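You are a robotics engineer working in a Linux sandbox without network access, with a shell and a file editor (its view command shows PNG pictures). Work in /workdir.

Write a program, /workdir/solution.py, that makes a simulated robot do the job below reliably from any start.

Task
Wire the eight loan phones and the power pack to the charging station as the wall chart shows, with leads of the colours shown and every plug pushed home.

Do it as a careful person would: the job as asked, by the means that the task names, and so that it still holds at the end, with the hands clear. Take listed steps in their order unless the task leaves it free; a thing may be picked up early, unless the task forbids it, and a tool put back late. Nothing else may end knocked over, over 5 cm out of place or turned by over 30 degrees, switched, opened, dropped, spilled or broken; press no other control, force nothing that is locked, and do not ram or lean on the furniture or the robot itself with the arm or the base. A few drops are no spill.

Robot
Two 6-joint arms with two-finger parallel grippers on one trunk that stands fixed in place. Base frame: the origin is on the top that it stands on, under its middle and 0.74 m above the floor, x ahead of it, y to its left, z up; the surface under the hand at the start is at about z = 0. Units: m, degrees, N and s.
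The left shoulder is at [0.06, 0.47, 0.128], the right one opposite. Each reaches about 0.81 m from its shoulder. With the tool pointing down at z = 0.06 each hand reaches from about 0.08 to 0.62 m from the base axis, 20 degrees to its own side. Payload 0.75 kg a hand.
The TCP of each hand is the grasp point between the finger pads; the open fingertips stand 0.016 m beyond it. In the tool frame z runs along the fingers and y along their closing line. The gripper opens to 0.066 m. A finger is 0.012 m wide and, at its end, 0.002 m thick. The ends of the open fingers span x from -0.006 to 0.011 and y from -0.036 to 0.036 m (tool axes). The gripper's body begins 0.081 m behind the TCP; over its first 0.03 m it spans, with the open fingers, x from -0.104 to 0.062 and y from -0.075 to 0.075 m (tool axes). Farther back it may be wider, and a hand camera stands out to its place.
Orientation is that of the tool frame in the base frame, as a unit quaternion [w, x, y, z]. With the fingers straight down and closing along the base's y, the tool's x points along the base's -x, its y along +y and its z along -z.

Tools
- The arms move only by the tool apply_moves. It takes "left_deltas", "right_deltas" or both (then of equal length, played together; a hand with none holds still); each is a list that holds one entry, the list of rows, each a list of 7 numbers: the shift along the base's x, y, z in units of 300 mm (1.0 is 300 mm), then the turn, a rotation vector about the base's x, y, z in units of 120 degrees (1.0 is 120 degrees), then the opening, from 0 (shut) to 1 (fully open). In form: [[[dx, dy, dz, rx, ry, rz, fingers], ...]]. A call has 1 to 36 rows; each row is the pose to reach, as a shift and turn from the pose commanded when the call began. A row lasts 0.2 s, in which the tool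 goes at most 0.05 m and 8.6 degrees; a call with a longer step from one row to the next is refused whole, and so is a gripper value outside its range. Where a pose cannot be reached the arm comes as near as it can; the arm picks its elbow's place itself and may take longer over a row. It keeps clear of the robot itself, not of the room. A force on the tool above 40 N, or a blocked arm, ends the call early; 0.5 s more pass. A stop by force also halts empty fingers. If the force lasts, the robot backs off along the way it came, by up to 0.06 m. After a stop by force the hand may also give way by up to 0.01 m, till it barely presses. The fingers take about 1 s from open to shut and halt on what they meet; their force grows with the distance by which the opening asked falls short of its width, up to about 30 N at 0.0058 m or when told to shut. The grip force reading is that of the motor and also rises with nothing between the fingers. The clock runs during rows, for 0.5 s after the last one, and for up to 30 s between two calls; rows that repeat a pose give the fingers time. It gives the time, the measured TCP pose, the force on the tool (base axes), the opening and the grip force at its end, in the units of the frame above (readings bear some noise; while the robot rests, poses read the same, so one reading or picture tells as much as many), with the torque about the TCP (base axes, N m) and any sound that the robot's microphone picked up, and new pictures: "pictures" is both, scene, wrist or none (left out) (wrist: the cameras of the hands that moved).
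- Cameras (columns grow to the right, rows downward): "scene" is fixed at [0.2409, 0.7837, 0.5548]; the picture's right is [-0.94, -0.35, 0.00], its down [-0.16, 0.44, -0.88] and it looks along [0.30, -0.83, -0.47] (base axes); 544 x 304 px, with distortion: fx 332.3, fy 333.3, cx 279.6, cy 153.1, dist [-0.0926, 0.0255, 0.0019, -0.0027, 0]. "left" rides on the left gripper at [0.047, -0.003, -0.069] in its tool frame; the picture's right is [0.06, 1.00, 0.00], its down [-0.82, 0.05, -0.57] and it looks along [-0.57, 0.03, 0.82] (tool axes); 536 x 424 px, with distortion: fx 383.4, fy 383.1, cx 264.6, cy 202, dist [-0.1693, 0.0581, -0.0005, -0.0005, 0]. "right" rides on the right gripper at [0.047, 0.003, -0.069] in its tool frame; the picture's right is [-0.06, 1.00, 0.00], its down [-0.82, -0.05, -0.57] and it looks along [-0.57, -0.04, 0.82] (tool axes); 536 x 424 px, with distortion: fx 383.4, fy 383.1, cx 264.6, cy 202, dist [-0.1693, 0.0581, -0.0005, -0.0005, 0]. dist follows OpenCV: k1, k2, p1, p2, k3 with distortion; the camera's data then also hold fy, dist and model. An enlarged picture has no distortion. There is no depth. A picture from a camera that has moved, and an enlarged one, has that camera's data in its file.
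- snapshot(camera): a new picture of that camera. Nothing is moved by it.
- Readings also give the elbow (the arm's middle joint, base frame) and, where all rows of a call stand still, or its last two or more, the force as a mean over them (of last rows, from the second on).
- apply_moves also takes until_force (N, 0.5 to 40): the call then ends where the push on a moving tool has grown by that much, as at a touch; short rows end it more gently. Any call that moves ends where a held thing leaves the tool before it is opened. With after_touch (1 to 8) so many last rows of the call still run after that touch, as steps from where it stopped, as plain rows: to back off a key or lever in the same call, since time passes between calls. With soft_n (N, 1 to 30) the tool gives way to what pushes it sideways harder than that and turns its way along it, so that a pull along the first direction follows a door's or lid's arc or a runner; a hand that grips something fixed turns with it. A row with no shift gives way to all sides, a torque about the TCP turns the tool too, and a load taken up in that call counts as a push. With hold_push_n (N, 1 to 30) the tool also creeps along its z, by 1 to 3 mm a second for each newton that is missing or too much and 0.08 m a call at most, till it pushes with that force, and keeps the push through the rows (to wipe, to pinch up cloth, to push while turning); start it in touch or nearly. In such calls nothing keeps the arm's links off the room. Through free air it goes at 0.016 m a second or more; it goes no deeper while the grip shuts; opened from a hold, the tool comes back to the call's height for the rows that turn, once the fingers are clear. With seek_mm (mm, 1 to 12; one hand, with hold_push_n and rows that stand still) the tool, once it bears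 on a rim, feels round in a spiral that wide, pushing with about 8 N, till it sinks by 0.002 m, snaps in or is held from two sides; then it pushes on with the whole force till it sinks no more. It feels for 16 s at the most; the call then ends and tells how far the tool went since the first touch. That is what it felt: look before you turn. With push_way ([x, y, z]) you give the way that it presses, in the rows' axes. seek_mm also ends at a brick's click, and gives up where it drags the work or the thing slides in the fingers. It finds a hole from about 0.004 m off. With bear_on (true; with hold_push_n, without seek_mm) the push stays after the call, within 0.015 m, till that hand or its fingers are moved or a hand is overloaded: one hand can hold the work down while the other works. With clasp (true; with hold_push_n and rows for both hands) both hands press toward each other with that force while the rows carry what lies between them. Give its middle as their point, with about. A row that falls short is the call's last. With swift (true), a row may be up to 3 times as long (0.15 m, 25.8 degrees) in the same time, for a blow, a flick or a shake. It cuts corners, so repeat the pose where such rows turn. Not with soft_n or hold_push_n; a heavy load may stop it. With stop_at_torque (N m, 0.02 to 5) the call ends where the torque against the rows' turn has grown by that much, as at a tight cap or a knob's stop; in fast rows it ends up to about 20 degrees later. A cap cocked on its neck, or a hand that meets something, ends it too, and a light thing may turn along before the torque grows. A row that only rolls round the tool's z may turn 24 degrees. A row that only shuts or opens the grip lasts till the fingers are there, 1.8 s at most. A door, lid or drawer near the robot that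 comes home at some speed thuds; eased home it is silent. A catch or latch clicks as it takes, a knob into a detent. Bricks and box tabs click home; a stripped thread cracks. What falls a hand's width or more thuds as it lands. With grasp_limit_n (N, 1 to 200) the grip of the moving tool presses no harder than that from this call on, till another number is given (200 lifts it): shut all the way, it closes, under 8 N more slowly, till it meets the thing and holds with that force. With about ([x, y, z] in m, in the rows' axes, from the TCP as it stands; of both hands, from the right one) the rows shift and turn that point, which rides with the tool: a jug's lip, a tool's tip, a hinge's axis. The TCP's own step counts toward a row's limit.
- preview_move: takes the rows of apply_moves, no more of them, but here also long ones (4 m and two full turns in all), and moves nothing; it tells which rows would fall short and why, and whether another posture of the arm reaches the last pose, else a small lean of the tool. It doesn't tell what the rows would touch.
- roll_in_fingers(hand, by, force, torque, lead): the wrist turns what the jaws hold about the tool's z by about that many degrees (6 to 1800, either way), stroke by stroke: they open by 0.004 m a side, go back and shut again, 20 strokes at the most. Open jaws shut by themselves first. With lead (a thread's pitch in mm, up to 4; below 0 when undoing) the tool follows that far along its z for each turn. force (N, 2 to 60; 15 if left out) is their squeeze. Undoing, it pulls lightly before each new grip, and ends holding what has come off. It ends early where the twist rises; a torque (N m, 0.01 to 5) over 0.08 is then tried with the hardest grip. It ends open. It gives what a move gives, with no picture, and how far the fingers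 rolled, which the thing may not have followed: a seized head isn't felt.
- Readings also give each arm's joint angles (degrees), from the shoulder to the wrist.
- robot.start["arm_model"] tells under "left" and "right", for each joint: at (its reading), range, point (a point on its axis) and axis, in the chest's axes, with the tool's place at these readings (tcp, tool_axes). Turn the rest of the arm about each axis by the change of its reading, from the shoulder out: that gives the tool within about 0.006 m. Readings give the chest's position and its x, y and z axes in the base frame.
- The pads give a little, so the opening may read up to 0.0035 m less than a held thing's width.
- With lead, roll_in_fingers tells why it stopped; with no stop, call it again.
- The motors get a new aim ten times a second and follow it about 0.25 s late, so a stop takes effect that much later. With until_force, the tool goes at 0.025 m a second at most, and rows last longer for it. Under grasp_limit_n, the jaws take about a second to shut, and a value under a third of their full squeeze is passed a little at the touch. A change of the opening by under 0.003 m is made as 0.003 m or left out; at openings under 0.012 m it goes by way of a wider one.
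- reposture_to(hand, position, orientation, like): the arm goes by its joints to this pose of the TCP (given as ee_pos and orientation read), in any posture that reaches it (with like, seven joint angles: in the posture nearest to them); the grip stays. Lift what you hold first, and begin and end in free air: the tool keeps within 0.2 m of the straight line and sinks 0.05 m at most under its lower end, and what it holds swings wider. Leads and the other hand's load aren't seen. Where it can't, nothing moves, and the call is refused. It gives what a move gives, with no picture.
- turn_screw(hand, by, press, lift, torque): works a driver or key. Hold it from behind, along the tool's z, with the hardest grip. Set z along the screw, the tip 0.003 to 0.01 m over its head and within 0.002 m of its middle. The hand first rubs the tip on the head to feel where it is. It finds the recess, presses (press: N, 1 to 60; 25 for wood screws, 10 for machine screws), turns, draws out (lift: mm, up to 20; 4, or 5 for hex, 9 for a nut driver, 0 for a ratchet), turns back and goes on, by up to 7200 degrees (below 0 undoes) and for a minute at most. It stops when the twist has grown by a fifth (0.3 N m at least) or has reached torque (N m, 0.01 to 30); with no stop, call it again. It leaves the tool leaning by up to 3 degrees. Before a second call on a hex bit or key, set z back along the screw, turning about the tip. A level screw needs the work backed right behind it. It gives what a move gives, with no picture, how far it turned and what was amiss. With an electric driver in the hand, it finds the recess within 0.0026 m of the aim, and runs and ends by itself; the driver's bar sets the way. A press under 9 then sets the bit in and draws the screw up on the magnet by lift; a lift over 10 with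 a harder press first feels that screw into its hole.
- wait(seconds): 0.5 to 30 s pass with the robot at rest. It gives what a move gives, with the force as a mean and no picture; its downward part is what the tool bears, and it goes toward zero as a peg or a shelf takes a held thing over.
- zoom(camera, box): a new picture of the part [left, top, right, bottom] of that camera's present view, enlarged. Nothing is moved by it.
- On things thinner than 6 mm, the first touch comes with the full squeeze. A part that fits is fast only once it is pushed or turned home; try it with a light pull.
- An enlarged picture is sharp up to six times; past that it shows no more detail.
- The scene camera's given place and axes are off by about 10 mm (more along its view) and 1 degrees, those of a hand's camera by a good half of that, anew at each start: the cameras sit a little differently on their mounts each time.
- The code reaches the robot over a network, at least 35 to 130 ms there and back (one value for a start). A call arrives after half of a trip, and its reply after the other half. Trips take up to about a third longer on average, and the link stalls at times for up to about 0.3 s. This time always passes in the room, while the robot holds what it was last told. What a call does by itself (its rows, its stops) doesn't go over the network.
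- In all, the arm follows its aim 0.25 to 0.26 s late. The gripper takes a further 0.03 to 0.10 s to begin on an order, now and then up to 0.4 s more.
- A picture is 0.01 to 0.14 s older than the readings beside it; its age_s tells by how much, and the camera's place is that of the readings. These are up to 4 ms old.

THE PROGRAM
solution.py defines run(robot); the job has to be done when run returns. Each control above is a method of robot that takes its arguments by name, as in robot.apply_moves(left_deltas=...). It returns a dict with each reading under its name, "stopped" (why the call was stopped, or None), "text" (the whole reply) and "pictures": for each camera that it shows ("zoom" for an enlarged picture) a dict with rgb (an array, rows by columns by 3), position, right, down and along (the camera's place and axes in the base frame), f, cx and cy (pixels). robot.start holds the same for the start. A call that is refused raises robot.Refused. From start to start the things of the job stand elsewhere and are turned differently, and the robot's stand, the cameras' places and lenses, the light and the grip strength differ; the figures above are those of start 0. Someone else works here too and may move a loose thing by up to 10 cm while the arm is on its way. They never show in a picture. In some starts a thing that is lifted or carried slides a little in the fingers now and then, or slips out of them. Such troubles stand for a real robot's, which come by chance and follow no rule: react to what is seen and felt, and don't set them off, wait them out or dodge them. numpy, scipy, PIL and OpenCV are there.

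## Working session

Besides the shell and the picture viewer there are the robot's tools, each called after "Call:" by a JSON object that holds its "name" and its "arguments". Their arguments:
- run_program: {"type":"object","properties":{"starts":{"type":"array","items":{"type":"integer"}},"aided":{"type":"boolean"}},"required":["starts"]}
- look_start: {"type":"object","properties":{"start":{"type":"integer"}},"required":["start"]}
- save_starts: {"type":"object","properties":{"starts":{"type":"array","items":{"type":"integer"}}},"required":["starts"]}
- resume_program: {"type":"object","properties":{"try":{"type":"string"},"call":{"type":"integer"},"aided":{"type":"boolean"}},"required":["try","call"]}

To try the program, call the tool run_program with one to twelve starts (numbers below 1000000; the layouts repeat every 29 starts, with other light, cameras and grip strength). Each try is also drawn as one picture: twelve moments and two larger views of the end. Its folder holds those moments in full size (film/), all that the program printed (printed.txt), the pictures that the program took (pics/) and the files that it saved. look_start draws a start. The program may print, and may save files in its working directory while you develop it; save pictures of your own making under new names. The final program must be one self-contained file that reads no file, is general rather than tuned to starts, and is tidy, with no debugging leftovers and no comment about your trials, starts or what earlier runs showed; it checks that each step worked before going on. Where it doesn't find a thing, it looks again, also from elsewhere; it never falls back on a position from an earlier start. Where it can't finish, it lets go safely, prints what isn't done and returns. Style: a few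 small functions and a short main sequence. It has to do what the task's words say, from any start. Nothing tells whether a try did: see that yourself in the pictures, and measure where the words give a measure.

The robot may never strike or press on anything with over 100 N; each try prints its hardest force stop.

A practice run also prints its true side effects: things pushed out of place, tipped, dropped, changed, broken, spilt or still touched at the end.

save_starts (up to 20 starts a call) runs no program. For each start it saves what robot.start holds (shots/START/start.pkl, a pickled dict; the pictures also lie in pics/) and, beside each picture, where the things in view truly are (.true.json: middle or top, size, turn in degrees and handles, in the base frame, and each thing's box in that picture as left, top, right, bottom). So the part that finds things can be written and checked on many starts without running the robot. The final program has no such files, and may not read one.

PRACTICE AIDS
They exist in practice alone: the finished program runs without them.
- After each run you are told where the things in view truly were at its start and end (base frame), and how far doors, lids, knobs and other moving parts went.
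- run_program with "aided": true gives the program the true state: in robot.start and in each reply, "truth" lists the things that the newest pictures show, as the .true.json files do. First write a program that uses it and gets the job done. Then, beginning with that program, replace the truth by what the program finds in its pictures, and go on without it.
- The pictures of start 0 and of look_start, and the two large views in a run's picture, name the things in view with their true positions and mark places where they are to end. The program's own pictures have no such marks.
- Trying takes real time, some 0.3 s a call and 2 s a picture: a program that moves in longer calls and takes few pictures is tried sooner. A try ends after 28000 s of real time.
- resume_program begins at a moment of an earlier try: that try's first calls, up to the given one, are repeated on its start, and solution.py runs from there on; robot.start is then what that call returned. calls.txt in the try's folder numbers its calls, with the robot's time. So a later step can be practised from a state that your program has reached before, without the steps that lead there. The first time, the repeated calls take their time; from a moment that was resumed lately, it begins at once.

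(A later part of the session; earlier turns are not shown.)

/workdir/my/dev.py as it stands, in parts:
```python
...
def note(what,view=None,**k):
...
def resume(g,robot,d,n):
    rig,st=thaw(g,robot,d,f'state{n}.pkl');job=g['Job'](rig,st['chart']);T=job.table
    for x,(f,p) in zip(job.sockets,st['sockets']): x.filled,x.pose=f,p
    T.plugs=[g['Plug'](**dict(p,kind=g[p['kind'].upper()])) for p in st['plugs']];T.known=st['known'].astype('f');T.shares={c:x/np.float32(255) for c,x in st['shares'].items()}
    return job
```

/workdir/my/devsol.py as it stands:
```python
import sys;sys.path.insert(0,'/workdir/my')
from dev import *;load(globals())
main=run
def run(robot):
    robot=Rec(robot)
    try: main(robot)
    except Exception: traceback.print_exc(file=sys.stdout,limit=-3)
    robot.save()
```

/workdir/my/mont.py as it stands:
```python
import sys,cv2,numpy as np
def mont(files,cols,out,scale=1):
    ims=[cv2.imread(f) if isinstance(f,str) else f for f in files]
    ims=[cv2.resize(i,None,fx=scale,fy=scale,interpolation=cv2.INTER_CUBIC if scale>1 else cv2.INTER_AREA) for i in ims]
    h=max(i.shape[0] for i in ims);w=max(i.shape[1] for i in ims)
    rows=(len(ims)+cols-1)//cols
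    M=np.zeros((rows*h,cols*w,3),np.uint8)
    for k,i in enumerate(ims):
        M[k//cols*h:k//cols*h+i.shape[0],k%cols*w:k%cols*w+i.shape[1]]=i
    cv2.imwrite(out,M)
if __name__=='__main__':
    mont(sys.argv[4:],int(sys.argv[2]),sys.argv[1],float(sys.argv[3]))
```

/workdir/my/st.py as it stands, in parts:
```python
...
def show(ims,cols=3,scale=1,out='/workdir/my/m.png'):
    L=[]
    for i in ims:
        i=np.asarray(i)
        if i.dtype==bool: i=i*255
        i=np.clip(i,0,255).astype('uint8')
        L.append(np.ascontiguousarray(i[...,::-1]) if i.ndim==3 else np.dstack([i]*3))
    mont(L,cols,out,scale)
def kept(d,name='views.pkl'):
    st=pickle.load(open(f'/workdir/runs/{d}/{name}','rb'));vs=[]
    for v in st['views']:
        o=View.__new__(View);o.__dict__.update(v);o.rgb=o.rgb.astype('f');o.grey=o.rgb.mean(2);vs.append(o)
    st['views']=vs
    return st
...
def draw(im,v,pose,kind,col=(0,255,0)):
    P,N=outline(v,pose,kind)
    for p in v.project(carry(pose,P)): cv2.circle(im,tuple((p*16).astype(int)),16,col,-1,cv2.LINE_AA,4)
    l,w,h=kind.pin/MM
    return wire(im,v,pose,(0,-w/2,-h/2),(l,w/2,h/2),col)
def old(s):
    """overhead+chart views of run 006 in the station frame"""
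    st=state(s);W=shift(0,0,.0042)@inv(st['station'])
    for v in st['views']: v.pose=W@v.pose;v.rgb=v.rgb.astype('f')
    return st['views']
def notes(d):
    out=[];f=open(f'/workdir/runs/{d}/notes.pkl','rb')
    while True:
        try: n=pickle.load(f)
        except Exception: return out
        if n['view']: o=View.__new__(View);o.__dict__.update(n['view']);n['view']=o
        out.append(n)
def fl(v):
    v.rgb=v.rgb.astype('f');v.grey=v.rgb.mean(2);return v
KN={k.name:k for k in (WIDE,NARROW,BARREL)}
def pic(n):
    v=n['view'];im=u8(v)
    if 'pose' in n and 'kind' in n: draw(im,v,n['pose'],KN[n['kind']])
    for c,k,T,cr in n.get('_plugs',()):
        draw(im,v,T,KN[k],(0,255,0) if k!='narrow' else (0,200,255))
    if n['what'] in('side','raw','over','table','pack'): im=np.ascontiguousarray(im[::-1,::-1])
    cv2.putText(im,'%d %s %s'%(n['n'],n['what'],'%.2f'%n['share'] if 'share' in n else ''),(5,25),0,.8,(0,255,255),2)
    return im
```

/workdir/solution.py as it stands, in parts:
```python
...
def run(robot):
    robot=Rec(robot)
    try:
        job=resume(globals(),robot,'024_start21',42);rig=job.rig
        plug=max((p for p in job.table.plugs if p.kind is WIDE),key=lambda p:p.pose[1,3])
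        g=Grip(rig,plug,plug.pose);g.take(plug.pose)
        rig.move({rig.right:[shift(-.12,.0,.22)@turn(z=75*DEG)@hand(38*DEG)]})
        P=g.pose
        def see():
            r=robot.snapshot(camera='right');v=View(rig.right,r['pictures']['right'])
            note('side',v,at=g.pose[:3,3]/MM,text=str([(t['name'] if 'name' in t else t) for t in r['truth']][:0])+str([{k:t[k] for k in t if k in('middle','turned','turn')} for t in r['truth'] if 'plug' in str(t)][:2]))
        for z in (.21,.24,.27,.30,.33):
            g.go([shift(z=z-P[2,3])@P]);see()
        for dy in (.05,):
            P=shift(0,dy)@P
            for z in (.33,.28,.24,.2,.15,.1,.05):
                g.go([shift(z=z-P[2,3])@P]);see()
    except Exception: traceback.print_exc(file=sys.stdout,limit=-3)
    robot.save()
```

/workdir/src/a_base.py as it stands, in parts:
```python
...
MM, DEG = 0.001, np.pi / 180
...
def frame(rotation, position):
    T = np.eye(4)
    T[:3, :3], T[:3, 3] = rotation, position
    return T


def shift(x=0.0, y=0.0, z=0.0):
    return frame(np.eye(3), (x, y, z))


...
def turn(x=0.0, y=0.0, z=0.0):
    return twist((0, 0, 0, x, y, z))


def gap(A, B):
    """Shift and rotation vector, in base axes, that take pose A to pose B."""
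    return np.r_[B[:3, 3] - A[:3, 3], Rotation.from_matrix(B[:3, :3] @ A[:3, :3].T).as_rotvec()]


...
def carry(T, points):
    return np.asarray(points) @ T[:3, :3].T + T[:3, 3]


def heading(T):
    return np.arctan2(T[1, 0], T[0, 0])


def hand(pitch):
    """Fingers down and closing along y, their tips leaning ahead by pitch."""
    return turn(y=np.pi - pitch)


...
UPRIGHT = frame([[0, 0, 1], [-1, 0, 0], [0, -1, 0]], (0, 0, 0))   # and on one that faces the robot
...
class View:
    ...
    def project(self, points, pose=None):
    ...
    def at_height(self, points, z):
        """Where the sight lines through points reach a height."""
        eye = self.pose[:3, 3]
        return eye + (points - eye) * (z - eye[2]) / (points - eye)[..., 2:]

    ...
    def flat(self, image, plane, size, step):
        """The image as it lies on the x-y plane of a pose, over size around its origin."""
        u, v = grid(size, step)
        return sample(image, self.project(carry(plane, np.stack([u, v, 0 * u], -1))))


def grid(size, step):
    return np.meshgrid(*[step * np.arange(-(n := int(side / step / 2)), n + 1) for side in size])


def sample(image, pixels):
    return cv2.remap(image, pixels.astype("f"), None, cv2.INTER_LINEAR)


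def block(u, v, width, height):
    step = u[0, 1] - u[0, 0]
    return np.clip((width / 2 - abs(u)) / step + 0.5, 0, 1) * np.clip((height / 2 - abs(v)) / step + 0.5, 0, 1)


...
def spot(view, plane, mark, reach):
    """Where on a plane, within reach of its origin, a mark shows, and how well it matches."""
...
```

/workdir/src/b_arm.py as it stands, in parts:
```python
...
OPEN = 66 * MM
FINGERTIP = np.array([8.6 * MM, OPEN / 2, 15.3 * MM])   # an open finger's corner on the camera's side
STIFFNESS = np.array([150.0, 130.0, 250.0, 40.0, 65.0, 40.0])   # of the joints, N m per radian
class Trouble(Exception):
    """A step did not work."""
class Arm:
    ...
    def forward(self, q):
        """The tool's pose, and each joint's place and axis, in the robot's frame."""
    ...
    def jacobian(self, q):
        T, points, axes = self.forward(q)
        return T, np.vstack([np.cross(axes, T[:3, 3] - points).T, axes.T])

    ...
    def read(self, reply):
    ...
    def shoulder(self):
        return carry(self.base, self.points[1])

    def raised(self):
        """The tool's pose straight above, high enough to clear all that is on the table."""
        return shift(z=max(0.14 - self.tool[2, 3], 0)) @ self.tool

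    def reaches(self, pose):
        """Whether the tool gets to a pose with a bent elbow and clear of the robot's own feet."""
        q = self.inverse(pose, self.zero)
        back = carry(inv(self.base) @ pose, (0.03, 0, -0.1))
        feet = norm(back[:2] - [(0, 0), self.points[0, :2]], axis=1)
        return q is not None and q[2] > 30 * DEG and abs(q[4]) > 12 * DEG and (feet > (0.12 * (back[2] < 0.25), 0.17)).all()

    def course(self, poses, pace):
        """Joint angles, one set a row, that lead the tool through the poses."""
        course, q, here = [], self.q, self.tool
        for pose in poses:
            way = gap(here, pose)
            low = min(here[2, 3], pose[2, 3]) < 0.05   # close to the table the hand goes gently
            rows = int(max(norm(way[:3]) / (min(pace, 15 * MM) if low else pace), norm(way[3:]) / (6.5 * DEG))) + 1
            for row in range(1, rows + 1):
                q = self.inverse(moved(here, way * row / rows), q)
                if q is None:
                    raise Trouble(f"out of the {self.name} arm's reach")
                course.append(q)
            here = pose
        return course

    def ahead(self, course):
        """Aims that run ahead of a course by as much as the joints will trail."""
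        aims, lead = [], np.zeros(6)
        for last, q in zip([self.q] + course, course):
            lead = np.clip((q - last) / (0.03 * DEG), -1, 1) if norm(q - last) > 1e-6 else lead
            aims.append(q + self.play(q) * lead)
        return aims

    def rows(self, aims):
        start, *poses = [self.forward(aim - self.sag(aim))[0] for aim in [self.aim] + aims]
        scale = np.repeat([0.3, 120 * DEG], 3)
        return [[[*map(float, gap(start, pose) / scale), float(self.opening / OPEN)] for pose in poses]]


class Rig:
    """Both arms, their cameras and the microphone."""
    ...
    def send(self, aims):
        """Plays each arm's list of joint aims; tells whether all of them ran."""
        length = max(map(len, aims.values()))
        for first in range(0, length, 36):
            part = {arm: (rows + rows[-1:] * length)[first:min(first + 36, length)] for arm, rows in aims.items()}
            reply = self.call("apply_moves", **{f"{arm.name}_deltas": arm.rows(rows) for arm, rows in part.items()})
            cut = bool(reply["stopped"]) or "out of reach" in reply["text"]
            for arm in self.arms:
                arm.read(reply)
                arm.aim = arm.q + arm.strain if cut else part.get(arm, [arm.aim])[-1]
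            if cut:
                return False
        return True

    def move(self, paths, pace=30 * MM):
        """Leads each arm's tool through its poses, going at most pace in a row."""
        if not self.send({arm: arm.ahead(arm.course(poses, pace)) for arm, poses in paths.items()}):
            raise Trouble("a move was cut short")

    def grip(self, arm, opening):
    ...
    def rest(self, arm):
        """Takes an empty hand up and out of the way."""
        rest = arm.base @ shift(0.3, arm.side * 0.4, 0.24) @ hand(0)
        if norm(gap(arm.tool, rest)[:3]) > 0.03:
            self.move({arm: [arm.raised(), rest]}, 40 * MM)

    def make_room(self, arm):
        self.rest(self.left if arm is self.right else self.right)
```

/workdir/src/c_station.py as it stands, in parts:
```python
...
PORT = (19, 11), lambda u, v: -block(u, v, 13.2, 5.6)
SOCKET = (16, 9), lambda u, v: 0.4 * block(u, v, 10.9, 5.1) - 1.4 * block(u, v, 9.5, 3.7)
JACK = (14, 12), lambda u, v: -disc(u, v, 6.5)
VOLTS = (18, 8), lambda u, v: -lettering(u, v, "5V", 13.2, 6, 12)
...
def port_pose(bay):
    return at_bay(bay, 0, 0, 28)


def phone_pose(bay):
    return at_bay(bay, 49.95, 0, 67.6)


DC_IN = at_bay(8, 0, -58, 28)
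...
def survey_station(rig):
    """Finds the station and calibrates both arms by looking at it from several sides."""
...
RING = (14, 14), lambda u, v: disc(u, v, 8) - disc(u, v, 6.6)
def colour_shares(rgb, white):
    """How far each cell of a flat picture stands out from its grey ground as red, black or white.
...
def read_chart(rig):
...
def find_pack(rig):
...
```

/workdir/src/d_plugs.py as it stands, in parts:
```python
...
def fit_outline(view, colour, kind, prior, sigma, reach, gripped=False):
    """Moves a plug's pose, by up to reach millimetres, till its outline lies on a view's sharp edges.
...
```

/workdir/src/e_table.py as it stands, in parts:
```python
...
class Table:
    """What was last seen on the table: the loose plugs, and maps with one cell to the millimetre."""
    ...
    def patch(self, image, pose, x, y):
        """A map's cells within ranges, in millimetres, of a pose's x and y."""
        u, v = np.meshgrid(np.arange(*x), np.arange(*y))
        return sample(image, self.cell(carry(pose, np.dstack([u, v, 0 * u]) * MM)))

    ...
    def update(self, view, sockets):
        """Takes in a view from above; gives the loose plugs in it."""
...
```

View /workdir/my/m.png

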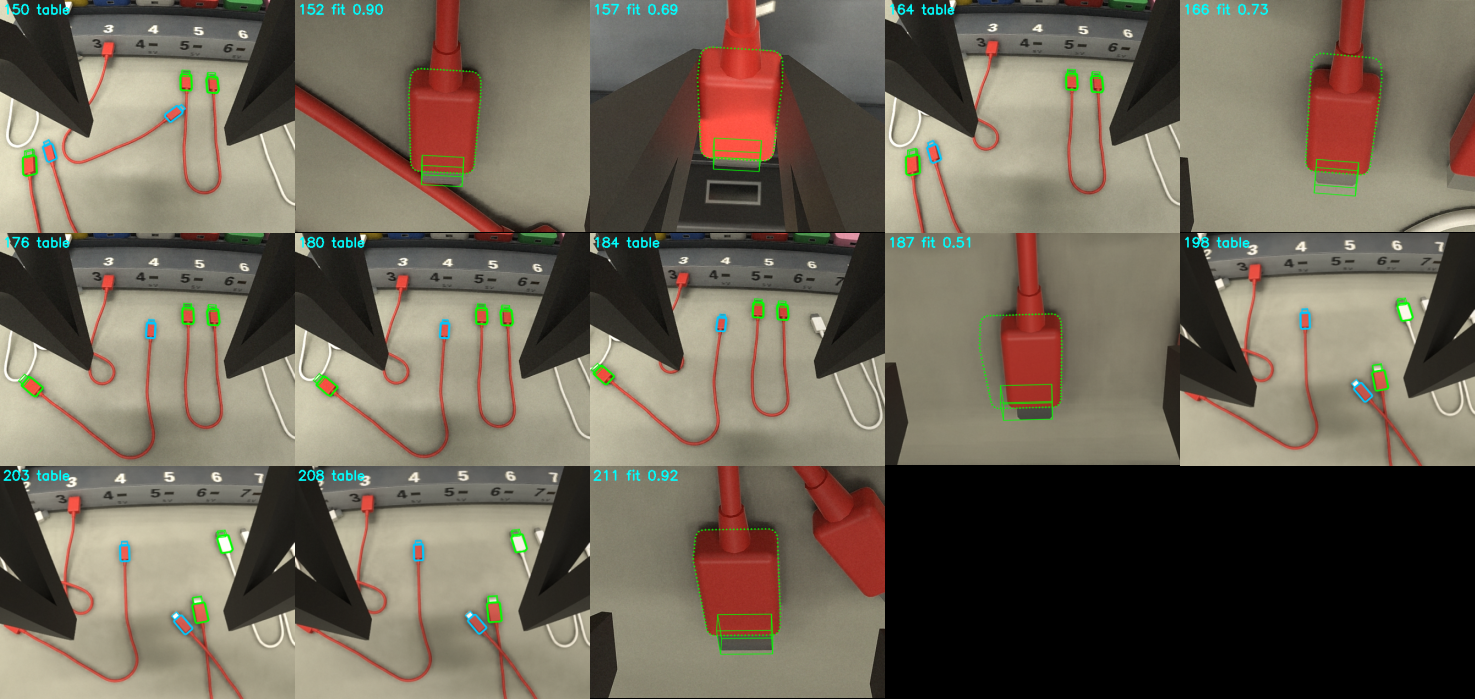

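```bash
cd /workdir/my; cat > t3.py <<'E'
from st import *
import matplotlib; matplotlib.use('Agg')
E
python t3.py 2>&1 | tail -1; cat > t3.py <<'E'
from st import *
D=[]
sets=[old(s)[2:] for s in (4,5,16,22,1,3)]+[kept('018_start%d'%s)['views'][8:] for s in (4,5,21)]+[[fl(n['view']) for n in notes(r) if n['what']=='table'] for r in('024_start21','024_start4')]
for vs in sets:
    for v in vs:
        T=Table()
        for p in T.update(v,[]):
            if p.colour=='black' or p.crowding>45: continue
            w=np.median(T.patch(T.shares[p.colour],p.pose,(-18,-6),(-14,15)).sum(0))
            e=np.ptp(carry(inv(p.pose),v.at_height(carry(p.pose,NARROW.solid),6*MM))[:,1])/MM
            D.append((p.colour=='red',p.kind is WIDE,w,e))
D=np.array(D);pickle.dump(D,open('W.pkl','wb'))
im=np.full((500,1000,3),255,'B')
for r,k,w,e in D: cv2.circle(im,(int(r*500+(e-12)*80),int(500-(w-8)*33)),2,(0,150,0) if k else (0,0,255),-1)
for w in range(10,23,2): cv2.putText(im,str(w),(0,int(500-(w-8)*33)),0,.4,0)
for r in (0,1):
  for e in range(13,18): cv2.putText(im,str(e),(r*500+(e-12)*80,495),0,.4,0)
show([im],1)
for r in('024_start21','024_start4'):
  N=notes(r)
  for a,b in zip(N,N[1:]):
    if b['what']=='sight' and a['kind']=='narrow':
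        v=fl(a['view']);bay=round(5-a['pose'][1,3]/.068);P=phone_pose(bay)@UPRIGHT;o=[]
        for g in (v.grey,60*np.log(v.grey+8)):
            v.grey=g
            for m in (SOCKET,((16,9),lambda u,v:.8*block(u,v,10.9,5.1)-1.8*block(u,v,9.5,3.7)),((11,5.2),lambda u,v:-block(u,v,9.5,3.7))): o.append(spot(v,P,m,4*MM)[1])
        print(bay,np.array(o))
E
python t3.py | uniq -w 3
```

```text
ModuleNotFoundError: No module named 'matplotlib'
2 [0.88 0.82 0.97 0.93 0.87 0.95]
1 [0.56 0.66 0.93 0.7  0.78 0.94]
5 [0.82 0.9  0.92 0.89 0.92 0.91]
4 [0.85 0.75 0.95 0.88 0.79 0.92]
8 [0.91 0.95 0.95 0.95 0.95 0.95]
2 [0.92 0.91 0.9  0.91 0.87 0.87]
1 [0.39 0.56 0.84 0.42 0.58 0.82]
```

View /workdir/my/m.png

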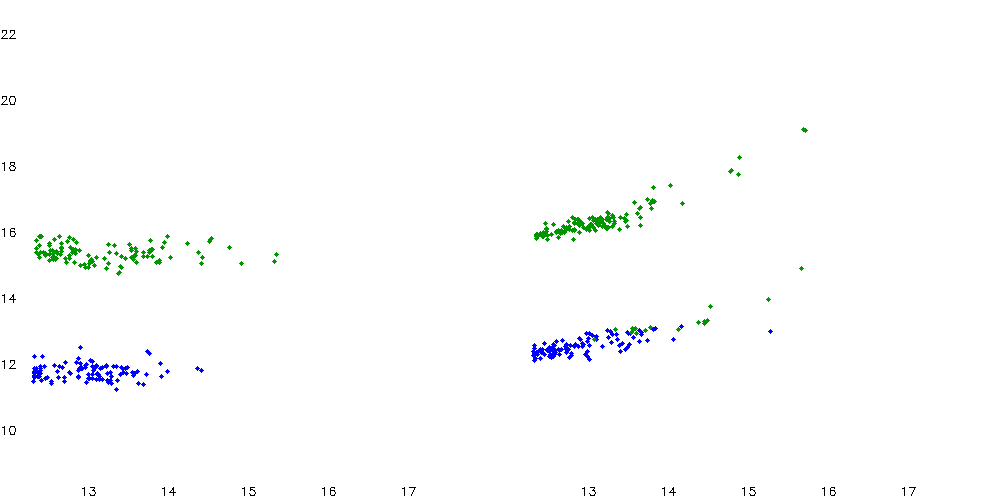

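```bash
cd /workdir; cp -r src my/src_v3; python - <<'E'
import re
p='src/b_arm.py';s=open(p).read()
s=s.replace('''    def rows(self, aims):
''','''    def spread(self, aims):
        """The aims, with more between those that lie too far apart for one row."""
        spread = []
        for last, aim in zip([self.aim] + aims, aims):
            step = gap(self.forward(last)[0], self.forward(aim)[0])
            spread += list(np.linspace(last, aim, int(max(norm(step[:3]) / 0.046, norm(step[3:]) / (7.6 * DEG))) + 2)[1:])
        return spread

    def rows(self, aims):
''')
s=s.replace('''        length = max(map(len, aims.values()))
        for first in range(0, length, 36):
            part = {arm: (rows + rows[-1:] * length)[first:min(first + 36, length)] for arm, rows in aims.items()}
''','''        aims = {arm: arm.spread(rows) for arm, rows in aims.items()}
        length = max(map(len, aims.values()))
        count = 36 if all(np.ptp(rows, axis=0).max() < 100 * DEG for rows in aims.values()) else 15
        for first in range(0, length, count):
            part = {arm: (rows + rows[-1:] * length)[first:min(first + count, length)] for arm, rows in aims.items()}
''')
s=s.replace('''    def move(self, paths, pace=30 * MM):
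        """Leads each arm's tool through its poses, going at most pace in a row."""
        if not self.send({arm: arm.ahead(arm.course(poses, pace)) for arm, poses in paths.items()}):
            raise Trouble("a move was cut short")
''','''    def move(self, paths, pace=30 * MM, learn=0.3):
        """Leads each arm's tool through its poses, at most pace in a row; later moves make up for a share of the miss."""
        courses = {arm: arm.course(poses, pace) for arm, poses in paths.items()}
        if not self.send({arm: arm.ahead(course) for arm, course in courses.items()}):
            raise Trouble("a move was cut short")
        for arm, course in courses.items():
            arm.aim = arm.aim + learn * np.clip(arm.q - course[-1], -DEG, DEG)
''')
s=s.replace('''            way = gap(here, pose)
            low =''','''            way = gap(here, pose)
            low =''')
open(p,'w').write(s)
p='src/c_station.py';s=open(p).read()
s=s.replace('''JACK = (14''','''SLOT = (11, 5.2), lambda u, v: -block(u, v, 9.5, 3.7)
JACK = (14''')
open(p,'w').write(s)
E
sed -i '1i import contextlib' src/a_base.py
cat > src/e_table.py <<'E'


# ---------------------------------------------------------------- leads on the table

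KINDS = {"red": (WIDE, NARROW), "white": (WIDE, NARROW), "black": (BARREL,)}


@dataclasses.dataclass(eq=False)
class Plug:
    """A loose plug."""
    colour: str
    kind: Kind
    pose: np.ndarray
    crowding: float = 0.0    # square millimetres of other things on it and close beside it
    doubts: int = 0          # how often it has not looked or gripped like a plug
    checked: bool = False    # its kind is known from a close look
    settled: bool = False    # it lay there before the lead in hand was laid out

    def distance(self, pose):
        return norm((self.pose - pose)[:2, 3])

    def like(self, other):
        return self.colour == other.colour and self.distance(other.pose) < 7 * MM and self.pose[:3, 0] @ other.pose[:3, 0] > 0.9


@functools.cache
def footprint(kind, yaw):
    """A plug's body and the start of its cable from above, one cell to the millimetre."""
    (u, v), (length, width, _) = grid((70, 70), 1), kind.body / MM
    x, y = u * np.cos(yaw) + v * np.sin(yaw), v * np.cos(yaw) - u * np.sin(yaw)
    inside = lambda x, length, width: np.clip(length / 2 - abs(x), 0, 1) * np.clip(width / 2 - abs(y), 0, 1)
    return np.float32(inside(x, length, width) + inside(x + length / 2 + 9, 20, 4.5))


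class Table:
    """What was last seen on the table: the loose plugs, and maps with one cell to the millimetre."""

    MIDDLE, SIZE = shift(-0.15, 0), (0.6, 1.12)

    def __init__(self):
        blank = np.zeros(grid(self.SIZE, MM)[0].shape, "f")
        self.plugs, self.known, self.shares = [], blank.copy(), {colour: blank.copy() for colour in KINDS}
        self.origin = np.array(blank.shape[::-1]) // 2 - self.MIDDLE[:2, 3] / MM

    def cell(self, points):
        return points[..., :2] / MM + self.origin

    def patch(self, image, pose, x, y):
        """A map's cells within ranges, in millimetres, of a pose's x and y."""
        u, v = np.meshgrid(np.arange(*x), np.arange(*y))
        return sample(image, self.cell(carry(pose, np.dstack([u, v, 0 * u]) * MM)))

    def match(self, shares, colour):
        """The plugs whose footprints show in the maps."""
        votes = np.pad(shares[colour] + np.minimum(sum(shares.values()), 1) - 1, 35, constant_values=-1)
        rows, cols = 2 * np.array(np.nonzero(cv2.blur(shares[colour], (13, 13))[::2, ::2] > 0.5))
        trials = list(itertools.product(KINDS[colour], np.arange(-180, 180, 6) * DEG))
        shapes = np.array([footprint(*trial) for trial in trials])
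        scores = np.tensordot(np.lib.stride_tricks.sliding_window_view(votes, (71, 71))[rows, cols], shapes, ((1, 2), (1, 2)))
        while scores.max(initial=0) > 130:
            at, best = np.unravel_index(scores.argmax(), scores.shape)
            (kind, yaw), (x, y) = trials[best], ((cols[at], rows[at]) - self.origin) * MM
            yield Plug(colour, kind, shift(x, y, kind.body[2] / 2) @ turn(z=yaw) @ shift(*-kind.middle))
            way = (cols - cols[at] + 1j * (rows - rows[at])) * np.exp(-1j * yaw)
            scores[np.hypot(way.real / 28, way.imag / 11) < 1] = 0

    def measure(self, plug, shares, view):
        """Tells a plug's kind by its width, and how crowded it lies."""
        own, taken = shares[plug.colour], sum(shares.values())
        width = np.median(sum(np.minimum.accumulate(self.patch(own, plug.pose, (-19, -5), (0.5 * way, 14 * way, way))).sum(0) for way in (1, -1)))
        slanted = np.ptp(carry(inv(plug.pose), view.at_height(carry(plug.pose, NARROW.solid), 6 * MM))[:, 1]) / MM
        if plug.kind is not BARREL:   # a red plug's flanks show as well as its top
            plug.kind = WIDE if width > (5.6 + 0.7 * slanted if plug.colour == "red" else 13.7) else NARROW
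        side = plug.kind.body[1] / MM / 2
        plug.doubts = int(width < 2 * side - 2)
        plug.crowding = sum(self.patch(image, plug.pose, (-26, 2), y).sum() for image, y in (
            (taken, (side + 2.5, side + 9)), (taken, (-side - 8.5, -side - 2)), (taken - own, (2 - side, side - 2))))

    def update(self, view, solids):
        """Takes in a view from above, but for what the solids and other bulky dark things hide."""
        rgb = view.flat(view.rgb, self.MIDDLE @ shift(z=6 * MM), self.SIZE, MM)
        ground = np.percentile(view.rgb, 70, axis=(0, 1))
        bulky = ndimage.distance_transform_edt(rgb[..., 0] < 0.53 * ground[0]) > 12
        seen = np.float32(ndimage.distance_transform_edt(~bulky) > 15)
        for solid in solids:
            cv2.fillConvexPoly(seen, cv2.convexHull(np.int32(self.cell(view.at_height(solid, 6 * MM)))), 0)
        rgb[seen == 0] = ground
        shares = {colour: share * seen for colour, share in colour_shares(rgb, 0.5).items()}
        self.shares = {colour: np.where(seen, shares[colour], self.shares[colour]) for colour in KINDS}
        self.known = np.maximum(self.known, seen)
        shown = lambda plug, margin: self.patch(seen, plug.pose, (-32 - margin, margin), (-7 - margin, 8 + margin)).mean()
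        found = [plug for colour in KINDS for plug in self.match(shares, colour) if shown(plug, 0) > 0.8]
        self.plugs = [old for old in self.plugs if shown(old, 0) < 1 or any(map(old.like, found))]
        for plug in found:
            self.measure(plug, shares, view)
            plug.doubts += int(shown(plug, 3) < 1)
            old = next(filter(plug.like, self.plugs), None)
            if old is None:
                self.plugs.append(plug)
            elif not old.checked and plug.doubts <= old.doubts:
                old.kind, old.pose, old.crowding, old.doubts = plug.kind, plug.pose, plug.crowding, plug.doubts
        note("table", view, _plugs=[(p.colour, p.kind.name, p.pose, p.doubts) for p in self.plugs])

    def lift(self, plug):
        """Forgets the lead of a plug that is taken off the table."""
        share = self.shares[plug.colour]
        parts = np.float32(ndimage.label(cv2.dilate(share, np.ones((7, 7))) > 0.5)[0])
        share[parts == self.patch(parts, plug.pose, (-16, -8), (-2, 3)).max()] = 0
        self.plugs.remove(plug)

    def clutter(self, poses):
        """How much a lead would lie on, were it laid down with its first plug at each pose."""
        taken = sum(self.shares.values()) + 1 - self.known
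        behind = taken - 0.97 * (1 - self.known)
        return np.array([10 * self.patch(taken, pose, (-35, 15), (-22, 23)).sum() + 3 * self.patch(taken, pose, (-35, 15), (-75, -22)).sum()
                         + self.patch(behind, pose, (-170, -35), (-60, 10)).sum() for pose in poses])
E
cat > src/f_handling.py <<'E'


# ---------------------------------------------------------------- handling plugs

HANG = 0.33               # a lead whose one plug is held this high hangs clear of the others,
DANGLE = (0.045, 0.088)   # with its other plug so far behind it and to its right
PUSHING = np.array([22, 27, 32, 36]) * DEG   # leans of the fingers that keep them off a socket's face


@dataclasses.dataclass(eq=False)
class Socket:
    """A socket; its pose is that of a plug pushed home in it."""
    name: str
    colour: str
    kind: Kind
    mark: tuple
    pose: np.ndarray
    filled: bool = False


def level(pose, z):
    return shift(*pose[:2, 3], z) @ turn(z=heading(pose))


def overhead(arm, x, y, distance=0.29):
    """A tool pose at which the camera looks at a place on the table from as nearly above as the arm can."""
    for lean in range(0, 60, 5):
        tool = shift(x, y) @ hand((lean - 35) * DEG) @ shift(*-carry(arm.camera, (0, 0, distance)))
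        if arm.reaches(tool):
            return tool
    raise Trouble(f"out of the {arm.name} camera's sight")


def hold(kind, pitch, clearance=0.0):
    """The tool's pose, in a lying plug's frame, that holds it with the fingertips so far off the table."""
    return shift(3 * MM - kind.body[0], 0, clearance - kind.body[2] / 2) @ hand(pitch) @ shift(*-FINGERTIP * (1, 0, 1))


def handles(arm, pitch, kind, pose):
    return all(arm.reaches(pose @ shift(x, 0, z) @ hold(kind, pitch)) for x, z in ((0.01, 0), (-0.03, 0.04)))


def choose_hand(rig, kind, pose, goal):
    """An arm, and a lean of its fingers, with which it reaches a plug and, if any does, its goal too."""
    for poses, pitches in ((pose, goal), PUSHING), ((pose,), np.r_[PUSHING, 0.2, 0, -0.2]):
        for arm in sorted(rig.arms, key=lambda arm: max(norm(pose[:3, 3] - arm.shoulder) for pose in poses)):
            for pitch in pitches:
                if all(handles(arm, pitch, kind, pose) for pose in poses):
                    return arm, pitch
    raise Trouble("a plug is out of both arms' reach")


class Grip:
    """One plug in one hand, from the table to where it is to go; held is its pose in the tool's frame."""

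    def __init__(self, rig, plug, goal):
        self.rig, self.plug, self.kind, self.goal, self.held = rig, plug, plug.kind, goal, None
        self.arm, self.pitch = choose_hand(rig, plug.kind, plug.pose, goal)

    @property
    def pose(self):
        return self.arm.tool @ self.held

    def fit(self, view, kind, pose, sigma, reach):
        pose, share = fit_outline(view, self.plug.colour, kind, pose, np.repeat([MM, DEG], 3) * sigma, reach, self.held is not None)
        note("fit", view, colour=self.plug.colour, kind=kind.name, pose=pose, share=share)
        return share, kind, pose

    def examine(self):
        """Looks closely at the lying plug; gives its exact pose."""
        rig, arm, plug = self.rig, self.arm, self.plug
        rig.make_room(arm)
        arm.opening, plug.checked, plug.doubts = 40 * MM, True, plug.doubts + 1
        views = [plug.pose @ shift(x, 0, z) @ hold(plug.kind, self.pitch) for x, z in ((-0.03, 0.09), (-0.02, 0.036))]
        rig.move({arm: [arm.raised()] + views}, 40 * MM)
        view = rig.look(arm, carry(plug.pose, plug.kind.solid), 15 * MM)
        share, kind, pose = max((self.fit(view, kind, plug.pose, (5, 5, 1.5, 6, 7, 6), 8) for kind in KINDS[plug.colour]), key=lambda fit: fit[0])
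        if share < 0.45:
            raise Trouble(f"no {plug.colour} plug lies where one was seen")
        plug.kind = kind
        if kind is not self.kind:
            raise Trouble(f"a {kind.name} plug was taken for a {self.kind.name} one")
        note("lies", None, at=gap(np.eye(4), pose) / U, pitch=self.pitch / DEG, arm=arm.name, crowding=plug.crowding)
        return pose

    def take(self, clearance=MM):
        rig, arm, kind, pose = self.rig, self.arm, self.kind, self.examine()
        middle = pose @ shift(*kind.middle)
        lying = level(middle, max(middle[2, 3] - MM, kind.body[2] / 2)) @ shift(*-kind.middle)
        above, around = [lying @ shift(x, 0, z) @ hold(kind, self.pitch, clearance) for x, z in ((-0.002, 0.016), (0, 0))]
        arm.opening = kind.body[1] + 10 * MM
        rig.move({arm: [above, around, around]}, 8 * MM, 0)
        note("down", None, miss=gap(around, arm.tool) / U)
        if norm(gap(around, arm.tool)[:3]) > 8 * MM:
            raise Trouble("something is in the fingers' way")
        rig.grip(arm, 0)
        if arm.width < 5 * MM:
            raise Trouble("the fingers missed the plug")
        seen = inv(arm.tool) @ pose
        self.held = shift(seen[0, 3], 0, seen[2, 3]) @ turn(y=np.arctan2(-seen[2, 0], seen[0, 0]))
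        note("grasp", None, width=arm.width / MM, inhand=gap(np.eye(4), hold(kind, self.pitch) @ self.held) / U)

    def sound(self):
        """Whether the plug, as it is held, can be pushed home at its goal."""
        kind = self.kind
        x, _, z, _, tilt, _ = gap(shift(*kind.middle), hold(kind, self.pitch) @ self.held @ shift(*kind.middle))
        square = abs(self.arm.width + MM - kind.body[1]) < MM and abs(x) < 4.5 * MM and z > -4.5 * MM and abs(tilt) < 14 * DEG
        return square and self.pitch in PUSHING and handles(self.arm, self.pitch, kind, self.goal)

    def aloft(self, pose, dangle=(0, 0)):
        """A tool pose that has the plug, or its dangling other end, over a place, tilted and turned no more than the reach demands."""
        away = np.arctan2(*carry(inv(pose), self.arm.shoulder)[1::-1] * -1)
        for tilt, share in sorted(itertools.product(np.arange(0, 71, 10) * DEG, (0, 0.35, 0.7, 1)), key=sum):
            beside = shift(dangle[0] * np.cos(tilt), dangle[1], dangle[0] * np.sin(tilt))
            if self.arm.reaches(tool := pose @ turn(z=share * away) @ beside @ turn(y=-tilt) @ inv(self.held)):
                note("aloft", None, tilt=tilt / DEG, yaw=share * away / DEG) if dangle[0] and pose[2, 3] < HANG else 0
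                return tool
        raise Trouble(f"too high for the {self.arm.name} arm")

    def go(self, poses, pace=30 * MM):
        self.rig.move({self.arm: [self.aloft(pose) for pose in poses]}, pace)

    def swing(self, place):
        """Lifts the whole lead clear and lets it down again, the held plug over a place and the other on the table to its right."""
        start, end = level(self.pose, 0) @ shift(0, -0.04), place @ shift(0, -0.05)
        self.go([shift(z=0.03) @ self.pose], 12 * MM)
        up, over, touching = [self.aloft(level(pose, z), DANGLE) for pose, z in ((start, HANG), (end, HANG), (end, HANG - 0.05))]
        self.rig.move({self.arm: [self.aloft(level(self.pose, 0.18)), up, up] + 6 * [over]}, 25 * MM)
        self.rig.move({self.arm: [touching] + [self.aloft(level(place, z)) for z in (0.18, 0.06)]}, 25 * MM)

    def release(self):
        rig, arm, self.held = self.rig, self.arm, None
        rig.send({arm: [(arm.aim + arm.q) / 2, arm.q]})
        rig.grip(arm, self.kind.body[1] + 10 * MM)
        rig.move({arm: [arm.tool @ shift(z=-0.03)]}, 15 * MM)

    def lay(self, place):
        self.go([level(place, 0.05), level(place, self.kind.body[2] / 2 + MM)], 15 * MM)
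        self.release()

    def sight(self, socket):
        """Looks at the held plug and the socket together; gives the plug's pose at which its pin touches the mouth."""
        arm, kind = self.arm, self.kind
        view = self.rig.look(arm, np.r_[carry(self.pose, kind.solid), [socket.pose[:3, 3]]])
        share, _, pose = self.fit(view, kind, self.pose, (1, 1, 1, 2, 4, 1.5), 5)
        point, score = spot(view, socket.pose @ UPRIGHT, socket.mark, 4 * MM)
        note("sight", None, slip=gap(self.pose, pose) / U, port=None if point is None else carry(inv(socket.pose), point) / MM, score=score)
        self.held = inv(arm.tool) @ pose
        if share < 0.35 or not self.sound():
            raise Trouble("the plug has shifted in the fingers")
        if score < 0.55:
            raise Trouble(f"{socket.name} does not show")
        return frame(socket.pose[:3, :3], point) @ shift(-kind.pin[0])

    def push(self, poses, forces):
        """Leads the plug through nearby poses, one a row, pushing along its pin with the forces; tells whether all rows ran."""
        arm, aims = self.arm, []
        course = [arm.course([pose @ inv(self.held)], 30 * MM)[-1] for pose in poses]
        for q, aim, force in zip(course, arm.ahead(course), forces):
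            T, J = arm.jacobian(q + arm.offsets)
            plug = T @ self.held
            aims.append(aim + J.T @ np.r_[plug[:3, 0], np.cross((plug - T)[:3, 3], plug[:3, 0])] * force / STIFFNESS)
        return self.rig.send({arm: aims})

    def press(self, mouth, aside):
        """Feels for the mouth so many millimetres aside and, if the pin enters, pushes till it snaps home; else backs off."""
        arm, aim, self.rig.heard = self.arm, aside + self.arm.drift, ""
        at = lambda depth: mouth @ shift(depth * MM, *aim * MM)
        where = lambda: (inv(mouth) @ self.pose)[:3, 3] / MM
        if self.push([at(depth) for depth in (-9, -4.5, -2.5, -1, 0.5, 0.8, 1.1, 1.4)], (0, 0, 0, 0, 0, 2, 5, 8)):
            arm.drift = np.clip(arm.drift + 0.6 * (aside - where()[1:]), -3, 3)
        note("peck", None, aside=aside, aim=aim, at=where(), force=self.arm.force)
        for force, entered in (12, 0.9), (16, 2.5), (20, 3.5), (23, 3.5), (26, 3.5):
            depth = where()[0]
            if "snap" in self.rig.heard or not entered < depth < 14 or norm(where()[1:]) > 3:
                break
            self.push([at(depth + 1), at(depth + 2)], (force - 2, force))
            note("push", None, F=force, at=where(), force=self.arm.force)
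        if "snap" not in self.rig.heard:
            self.push([at(depth) for depth in (where()[0] - 1, -4, -12, -20, -26)], [0] * 5)
        return "snap" in self.rig.heard

    def insert(self, socket):
        for aside in (0, 0), (0, 0), (0, -1), (0, 1), (1, 0), (-1, 0), (0, -2), (0, 2):
            self.rig.move({self.arm: [socket.pose @ shift(-self.kind.pin[0] - 14 * MM) @ inv(self.held)]}, 6 * MM, 1)
            if self.press(self.sight(socket), aside):
                socket.filled = True
                note("SEATED", None, name=socket.name)
                return self.release()
        raise Trouble(f"the plug did not go into {socket.name}")
E
cat > src/g_job.py <<'E'


# ---------------------------------------------------------------- the job

def box(*sides):
    return np.array(list(itertools.product(*sides))) * MM


class Job:
    """Wires the leads one by one from left to right, clearing the table before each port first."""

    def __init__(self, rig, chart, pack):
        self.rig, self.table, self.grip = rig, Table(), None
        self.pack = Socket("the power pack", "black", BARREL, RING, pack)
        self.leads = [(Socket(f"port {port}", colour, WIDE, PORT, port_pose(port)),
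                       Socket(f"the phone in bay {bay}", colour, NARROW, SLOT, phone_pose(bay))) for port, bay, colour in chart]
        self.leads.append((Socket("DC IN", "black", BARREL, JACK, DC_IN), self.pack))
        self.sockets = [socket for lead in self.leads for socket in lead]

    def solids(self):
        """The corners of the station, the power pack and the plugs in them."""
        station = [box((-1, 200), (-290, 306), (0, 47)), box((45, 200), (-245, 306), (0, 76))]
        plugs = [carry(socket.pose, box((-34, 0), (-11, 11), (-6, 6))) for socket in self.sockets if socket.filled]
        return station + plugs + [carry(self.pack.pose, box((-6, 150), (-55, 55), (-28, 68)))]

    def look(self, x, y):
        """Looks down on a place with the nearer hand."""
        rig = self.rig
        arm = min(rig.arms, key=lambda arm: abs(arm.shoulder[1] - y) + 0.3 * abs(arm.tool[1, 3] - y))
        rig.make_room(arm)
        if arm.tool[2, 3] < 0.1:
            rig.move({arm: [arm.raised()]})
        arm.opening = OPEN
        rig.move({arm: [overhead(arm, x, y)]}, 40 * MM)
        self.table.update(rig.look(arm), self.solids())

    def survey(self):
        rig = self.rig
        rig.move({arm: [arm.raised()] for arm in rig.arms})
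        rig.left.opening = rig.right.opening = OPEN
        for places in (0.08, -0.34), (0.21, -0.2), (0.35, -0.06):
            rig.move({arm: [overhead(arm, -0.16, y)] for arm, y in zip(rig.arms, places)}, 40 * MM)
            for arm in rig.arms:
                self.table.update(rig.look(arm), self.solids())

    def take(self, plug, goal):
        self.grip = Grip(self.rig, plug, goal)
        self.grip.take()
        return self.grip

    def lay_aside(self, grip, near, rows):
        """Lays the lead in hand down at a clear place near a pose, in one of the rows before the station."""
        self.table.lift(grip.plug)
        places = [shift(x, near[1, 3] + y, grip.kind.body[2] / 2) @ turn(z=yaw)
                  for x in rows for y in np.arange(-0.21, 0.22, 0.015) for yaw in (-0.4, 0, 0.4) if near[1, 3] + y > -0.42]
        costs = self.table.clutter(places) + [1500 * norm((place - near)[:2, 3]) + 100 * abs(heading(place)) for place in places]
        place = next((place for place in np.array(places)[costs.argsort()] if handles(grip.arm, grip.pitch, grip.kind, place)), grip.plug.pose)
        note("PARK", None, colour=grip.plug.colour, kind=grip.kind.name, at=gap(np.eye(4), place) / U)
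        grip.swing(place)
        grip.lay(place)
        self.look(place[0, 3], place[1, 3] - 0.025)

    def clear_way(self, socket):
        """Lays aside the other leads that lie before a socket; gives the plug that is to go into it."""
        lane = socket.pose[1, 3]
        in_way = lambda plug: plug.pose[0, 3] > -0.16 and -0.11 < plug.pose[1, 3] - lane < 0.08
        self.look(-0.13, lane - 0.03)
        for _ in range(4):
            plugs = [plug for plug in self.table.plugs if plug.kind is not NARROW]
            chosen = min((plug for plug in plugs if plug.colour == socket.colour), default=None, key=lambda plug: 0.1 * plug.doubts - plug.pose[1, 3])
            others = [plug for plug in plugs if in_way(plug) and plug is not chosen and plug.doubts < 2 and not plug.colour == socket.colour == "black"]
            if not others:
                break
            other = min(others, key=lambda plug: plug.crowding)
            self.lay_aside(self.take(other, other.pose), other.pose, (-0.18, -0.2, -0.23))
        if chosen is None:
            raise Trouble(f"no loose {socket.colour} lead was found")
        return chosen

    def first_end(self, socket, landing):
        """Lays a lead out before a socket, its other plug at the landing, and plugs it in."""
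        grip = self.take(self.clear_way(socket), socket.pose)
        if not grip.sound():
            self.lay_aside(grip, landing @ shift(0, 0.05), (-0.09, -0.18))
            raise Trouble("the plug had to be laid down again")
        self.table.lift(grip.plug)
        for plug in self.table.plugs:
            plug.settled = True
        grip.swing(landing @ shift(0, 0.05))
        grip.go([socket.pose @ shift(-0.05, -0.005, 0.005), socket.pose @ shift(-0.036)], 15 * MM)
        grip.insert(socket)

    def other_end(self, socket, landing):
        """The loose plug of the lead that has just been laid out."""
        cost = lambda plug: plug.distance(landing) + 0.2 * plug.settled + 0.06 * plug.doubts
        for aside, limit in (0, 0.1), (-0.1, 0.13), (0.12, 0.3):
            self.look(landing[0, 3] - 0.04, landing[1, 3] + aside)
            plugs = [plug for plug in self.table.plugs if (plug.colour, plug.kind) == (socket.colour, socket.kind) and cost(plug) < limit]
            if plugs:
                return min(plugs, key=cost)
        raise Trouble("the lead's other end was not found")

    def second_end(self, socket, landing):
        plug = self.other_end(socket, landing)
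        note("landed", None, off=gap(landing, plug.pose) / U, crowding=plug.crowding)
        if socket is self.pack:
            socket.pose = find_pack(self.rig)
        grip = self.take(plug, socket.pose)
        self.table.plugs.remove(plug)
        if not grip.sound():
            raise Trouble("the plug had to be laid down again")
        before = socket.pose @ shift(-0.034)
        grip.go([shift(-0.01, 0, 0.04) @ grip.pose, shift(-0.01, 0, before[2, 3] + 0.03) @ grip.pose, shift(-0.01, 0, 0.03) @ before, before])
        grip.insert(socket)

    def let_go(self, place):
        """After trouble: lays what is held down at a place and gets the hands clear."""
        rig, grip = self.rig, self.grip
        with contextlib.suppress(Trouble):
            if grip and grip.held is not None and grip.arm.width > 5 * MM:
                high = max(grip.pose[2, 3] + 0.02, 0.05)
                grip.go([level(grip.pose, high) @ shift(-0.015), level(place, min(high, 0.12))])
                grip.lay(place)
        for arm in rig.arms:
            with contextlib.suppress(Trouble):
                rig.grip(arm, max(arm.opening, 26 * MM))
                rig.move({arm: [arm.raised()]}, 12 * MM)
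        self.grip = None

    def connect(self, first, second):
        landing = shift(-0.1 if second is self.pack else -0.07, first.pose[1, 3] - 0.07)
        for _ in range(5):
            try:
                if not first.filled:
                    self.first_end(first, landing)
                if not second.filled:
                    self.second_end(second, landing)
                return
            except Trouble as trouble:
                note("TROUBLE", None, text=f"{first.name} to {second.name}: {trouble}")
                self.let_go(landing @ shift(0, 0.05 * (not first.filled)))
            with contextlib.suppress(Trouble):
                self.survey()


def run(robot):
    rig = Rig(robot)
    survey_station(rig)
    job = Job(rig, read_chart(rig), find_pack(rig))
    job.survey()
    for lead in job.leads:
        note("checkpoint", None, _job=job)
        job.connect(*lead)
    job.survey()
    for arm in rig.arms:
        rig.rest(arm)
    print("not done:", [socket.name for socket in job.sockets if not socket.filled])
E
python - <<'E'
p='/workdir/my/dev.py';s=open(p).read()
s=s.replace("job=g['Job'](rig,st['chart']);","job=g['Job'](rig,st['chart'],None);")
open(p,'w').write(s)
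p='/workdir/my/st.py';s=open(p).read()
s=s.replace("""        draw(im,v,T,KN[k],(0,255,0) if k!='narrow' else (0,200,255))""","""        if v.inside(v.project(T[:3,3]),-20): draw(im,v,T,KN[k],(255,0,255) if cr>=1 else (0,255,0) if k!='narrow' else (0,200,255))""")
open(p,'w').write(s)
E
cat > my/t1.py <<'E'
from st import *
import time
S=[box((-1, 200), (-290, 306), (0, 47)), box((45, 200), (-245, 306), (0, 76))]
for s in (1,3,4,5,6,7,8,16,20,22,26,0):
    vs=old(s);T=Table();t=time.time()
    for v in vs[2:]: T.update(v,S)
    print(s,len(T.plugs),' '.join('%s%s%d%s'%(p.colour[0],p.kind.name[0],p.crowding,'?'*p.doubts) for p in sorted(T.plugs,key=lambda p:-p.pose[1,3])))
E
cd my; python t1.py; cp devsol.py ../solution.py
```

```text
1 23 ww4 rw11 wn29 rn4 ww5 wn5 rn12? rw7 rn0 rw1 rn0 ww0 wn0 ww7 rw6 wn80 rn0 bb1 bb109? bb83? bb0 bb113? bb139?
3 20 ww6? wn0? rw2 rn6 ww6 wn2 rw5 rn1 rw12 rn4 ww1 ww0 wn0 wn7 rw10 rn0 bb0 bb16? bb0 bb0?
4 18 ww5 wn1 rw9 rn10 ww12 wn9 rw0 rn10 rw2 rn0 ww0 wn0 ww0 wn5 rw11 rn42 bb1 bb1
5 18 ww2 wn4 rw1 rn1 ww2 wn2 rw1 rn3 rw10 rn6 ww1 wn1 ww7 wn0 rw14 rn1 bb1 bb4
6 24 ww1 wn0 rw15 rn4 ww8 rw2 rn0 wn10 rw44 rn10 ww12 wn9 ww12 wn1 rw14 rn15 bb153? bb1 bb161? bb85?? bb82? bb9 bb120? bb43?
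7 17 ww11 wn5 rw17 rn9 ww6 rw183 rn142 rw2 rn1 ww0 wn0 ww8 wn0 rw7 rn1 bb1 bb0
8 19 ww12 wn7 rw19 rn7 ww0 wn1 rw5 rn2 rw14 rn9 ww90 ww2 wn121 wn2 rw0 rn5 bb0 bb13 bb10?
16 18 ww2 wn3 rw11 rn74 ww1 wn0 rw2 rn3 rw8 rn1 ww0 wn0 ww8 wn87 rw37 rn0 bb4 bb7
20 18 ww4 wn1 rw67 ww0 rn75 wn0 rw12 rn13 rw3 rn3 ww0 wn0 ww0 wn0 rw18 rn50 bb0 bb0
22 18 ww2 wn0 rw2 rn0 ww4 rw0 wn25 rn4 rw8 rn2 ww0 wn0 ww4 wn1 rw7 rn0 bb2 bb1
26 18 ww4 wn1 rw37 rn15 ww4 wn6 rw54 rn21 rw21 rn11 ww0 ww36 wn0 wn3 rw7 rn0 bb1 bb0
0 17 rw14 wn38 rn0 ww5 wn3 rw13 rn11 rw16 rn7 ww0 wn1 ww10 wn0 rw3 rn0 bb3 bb1
```

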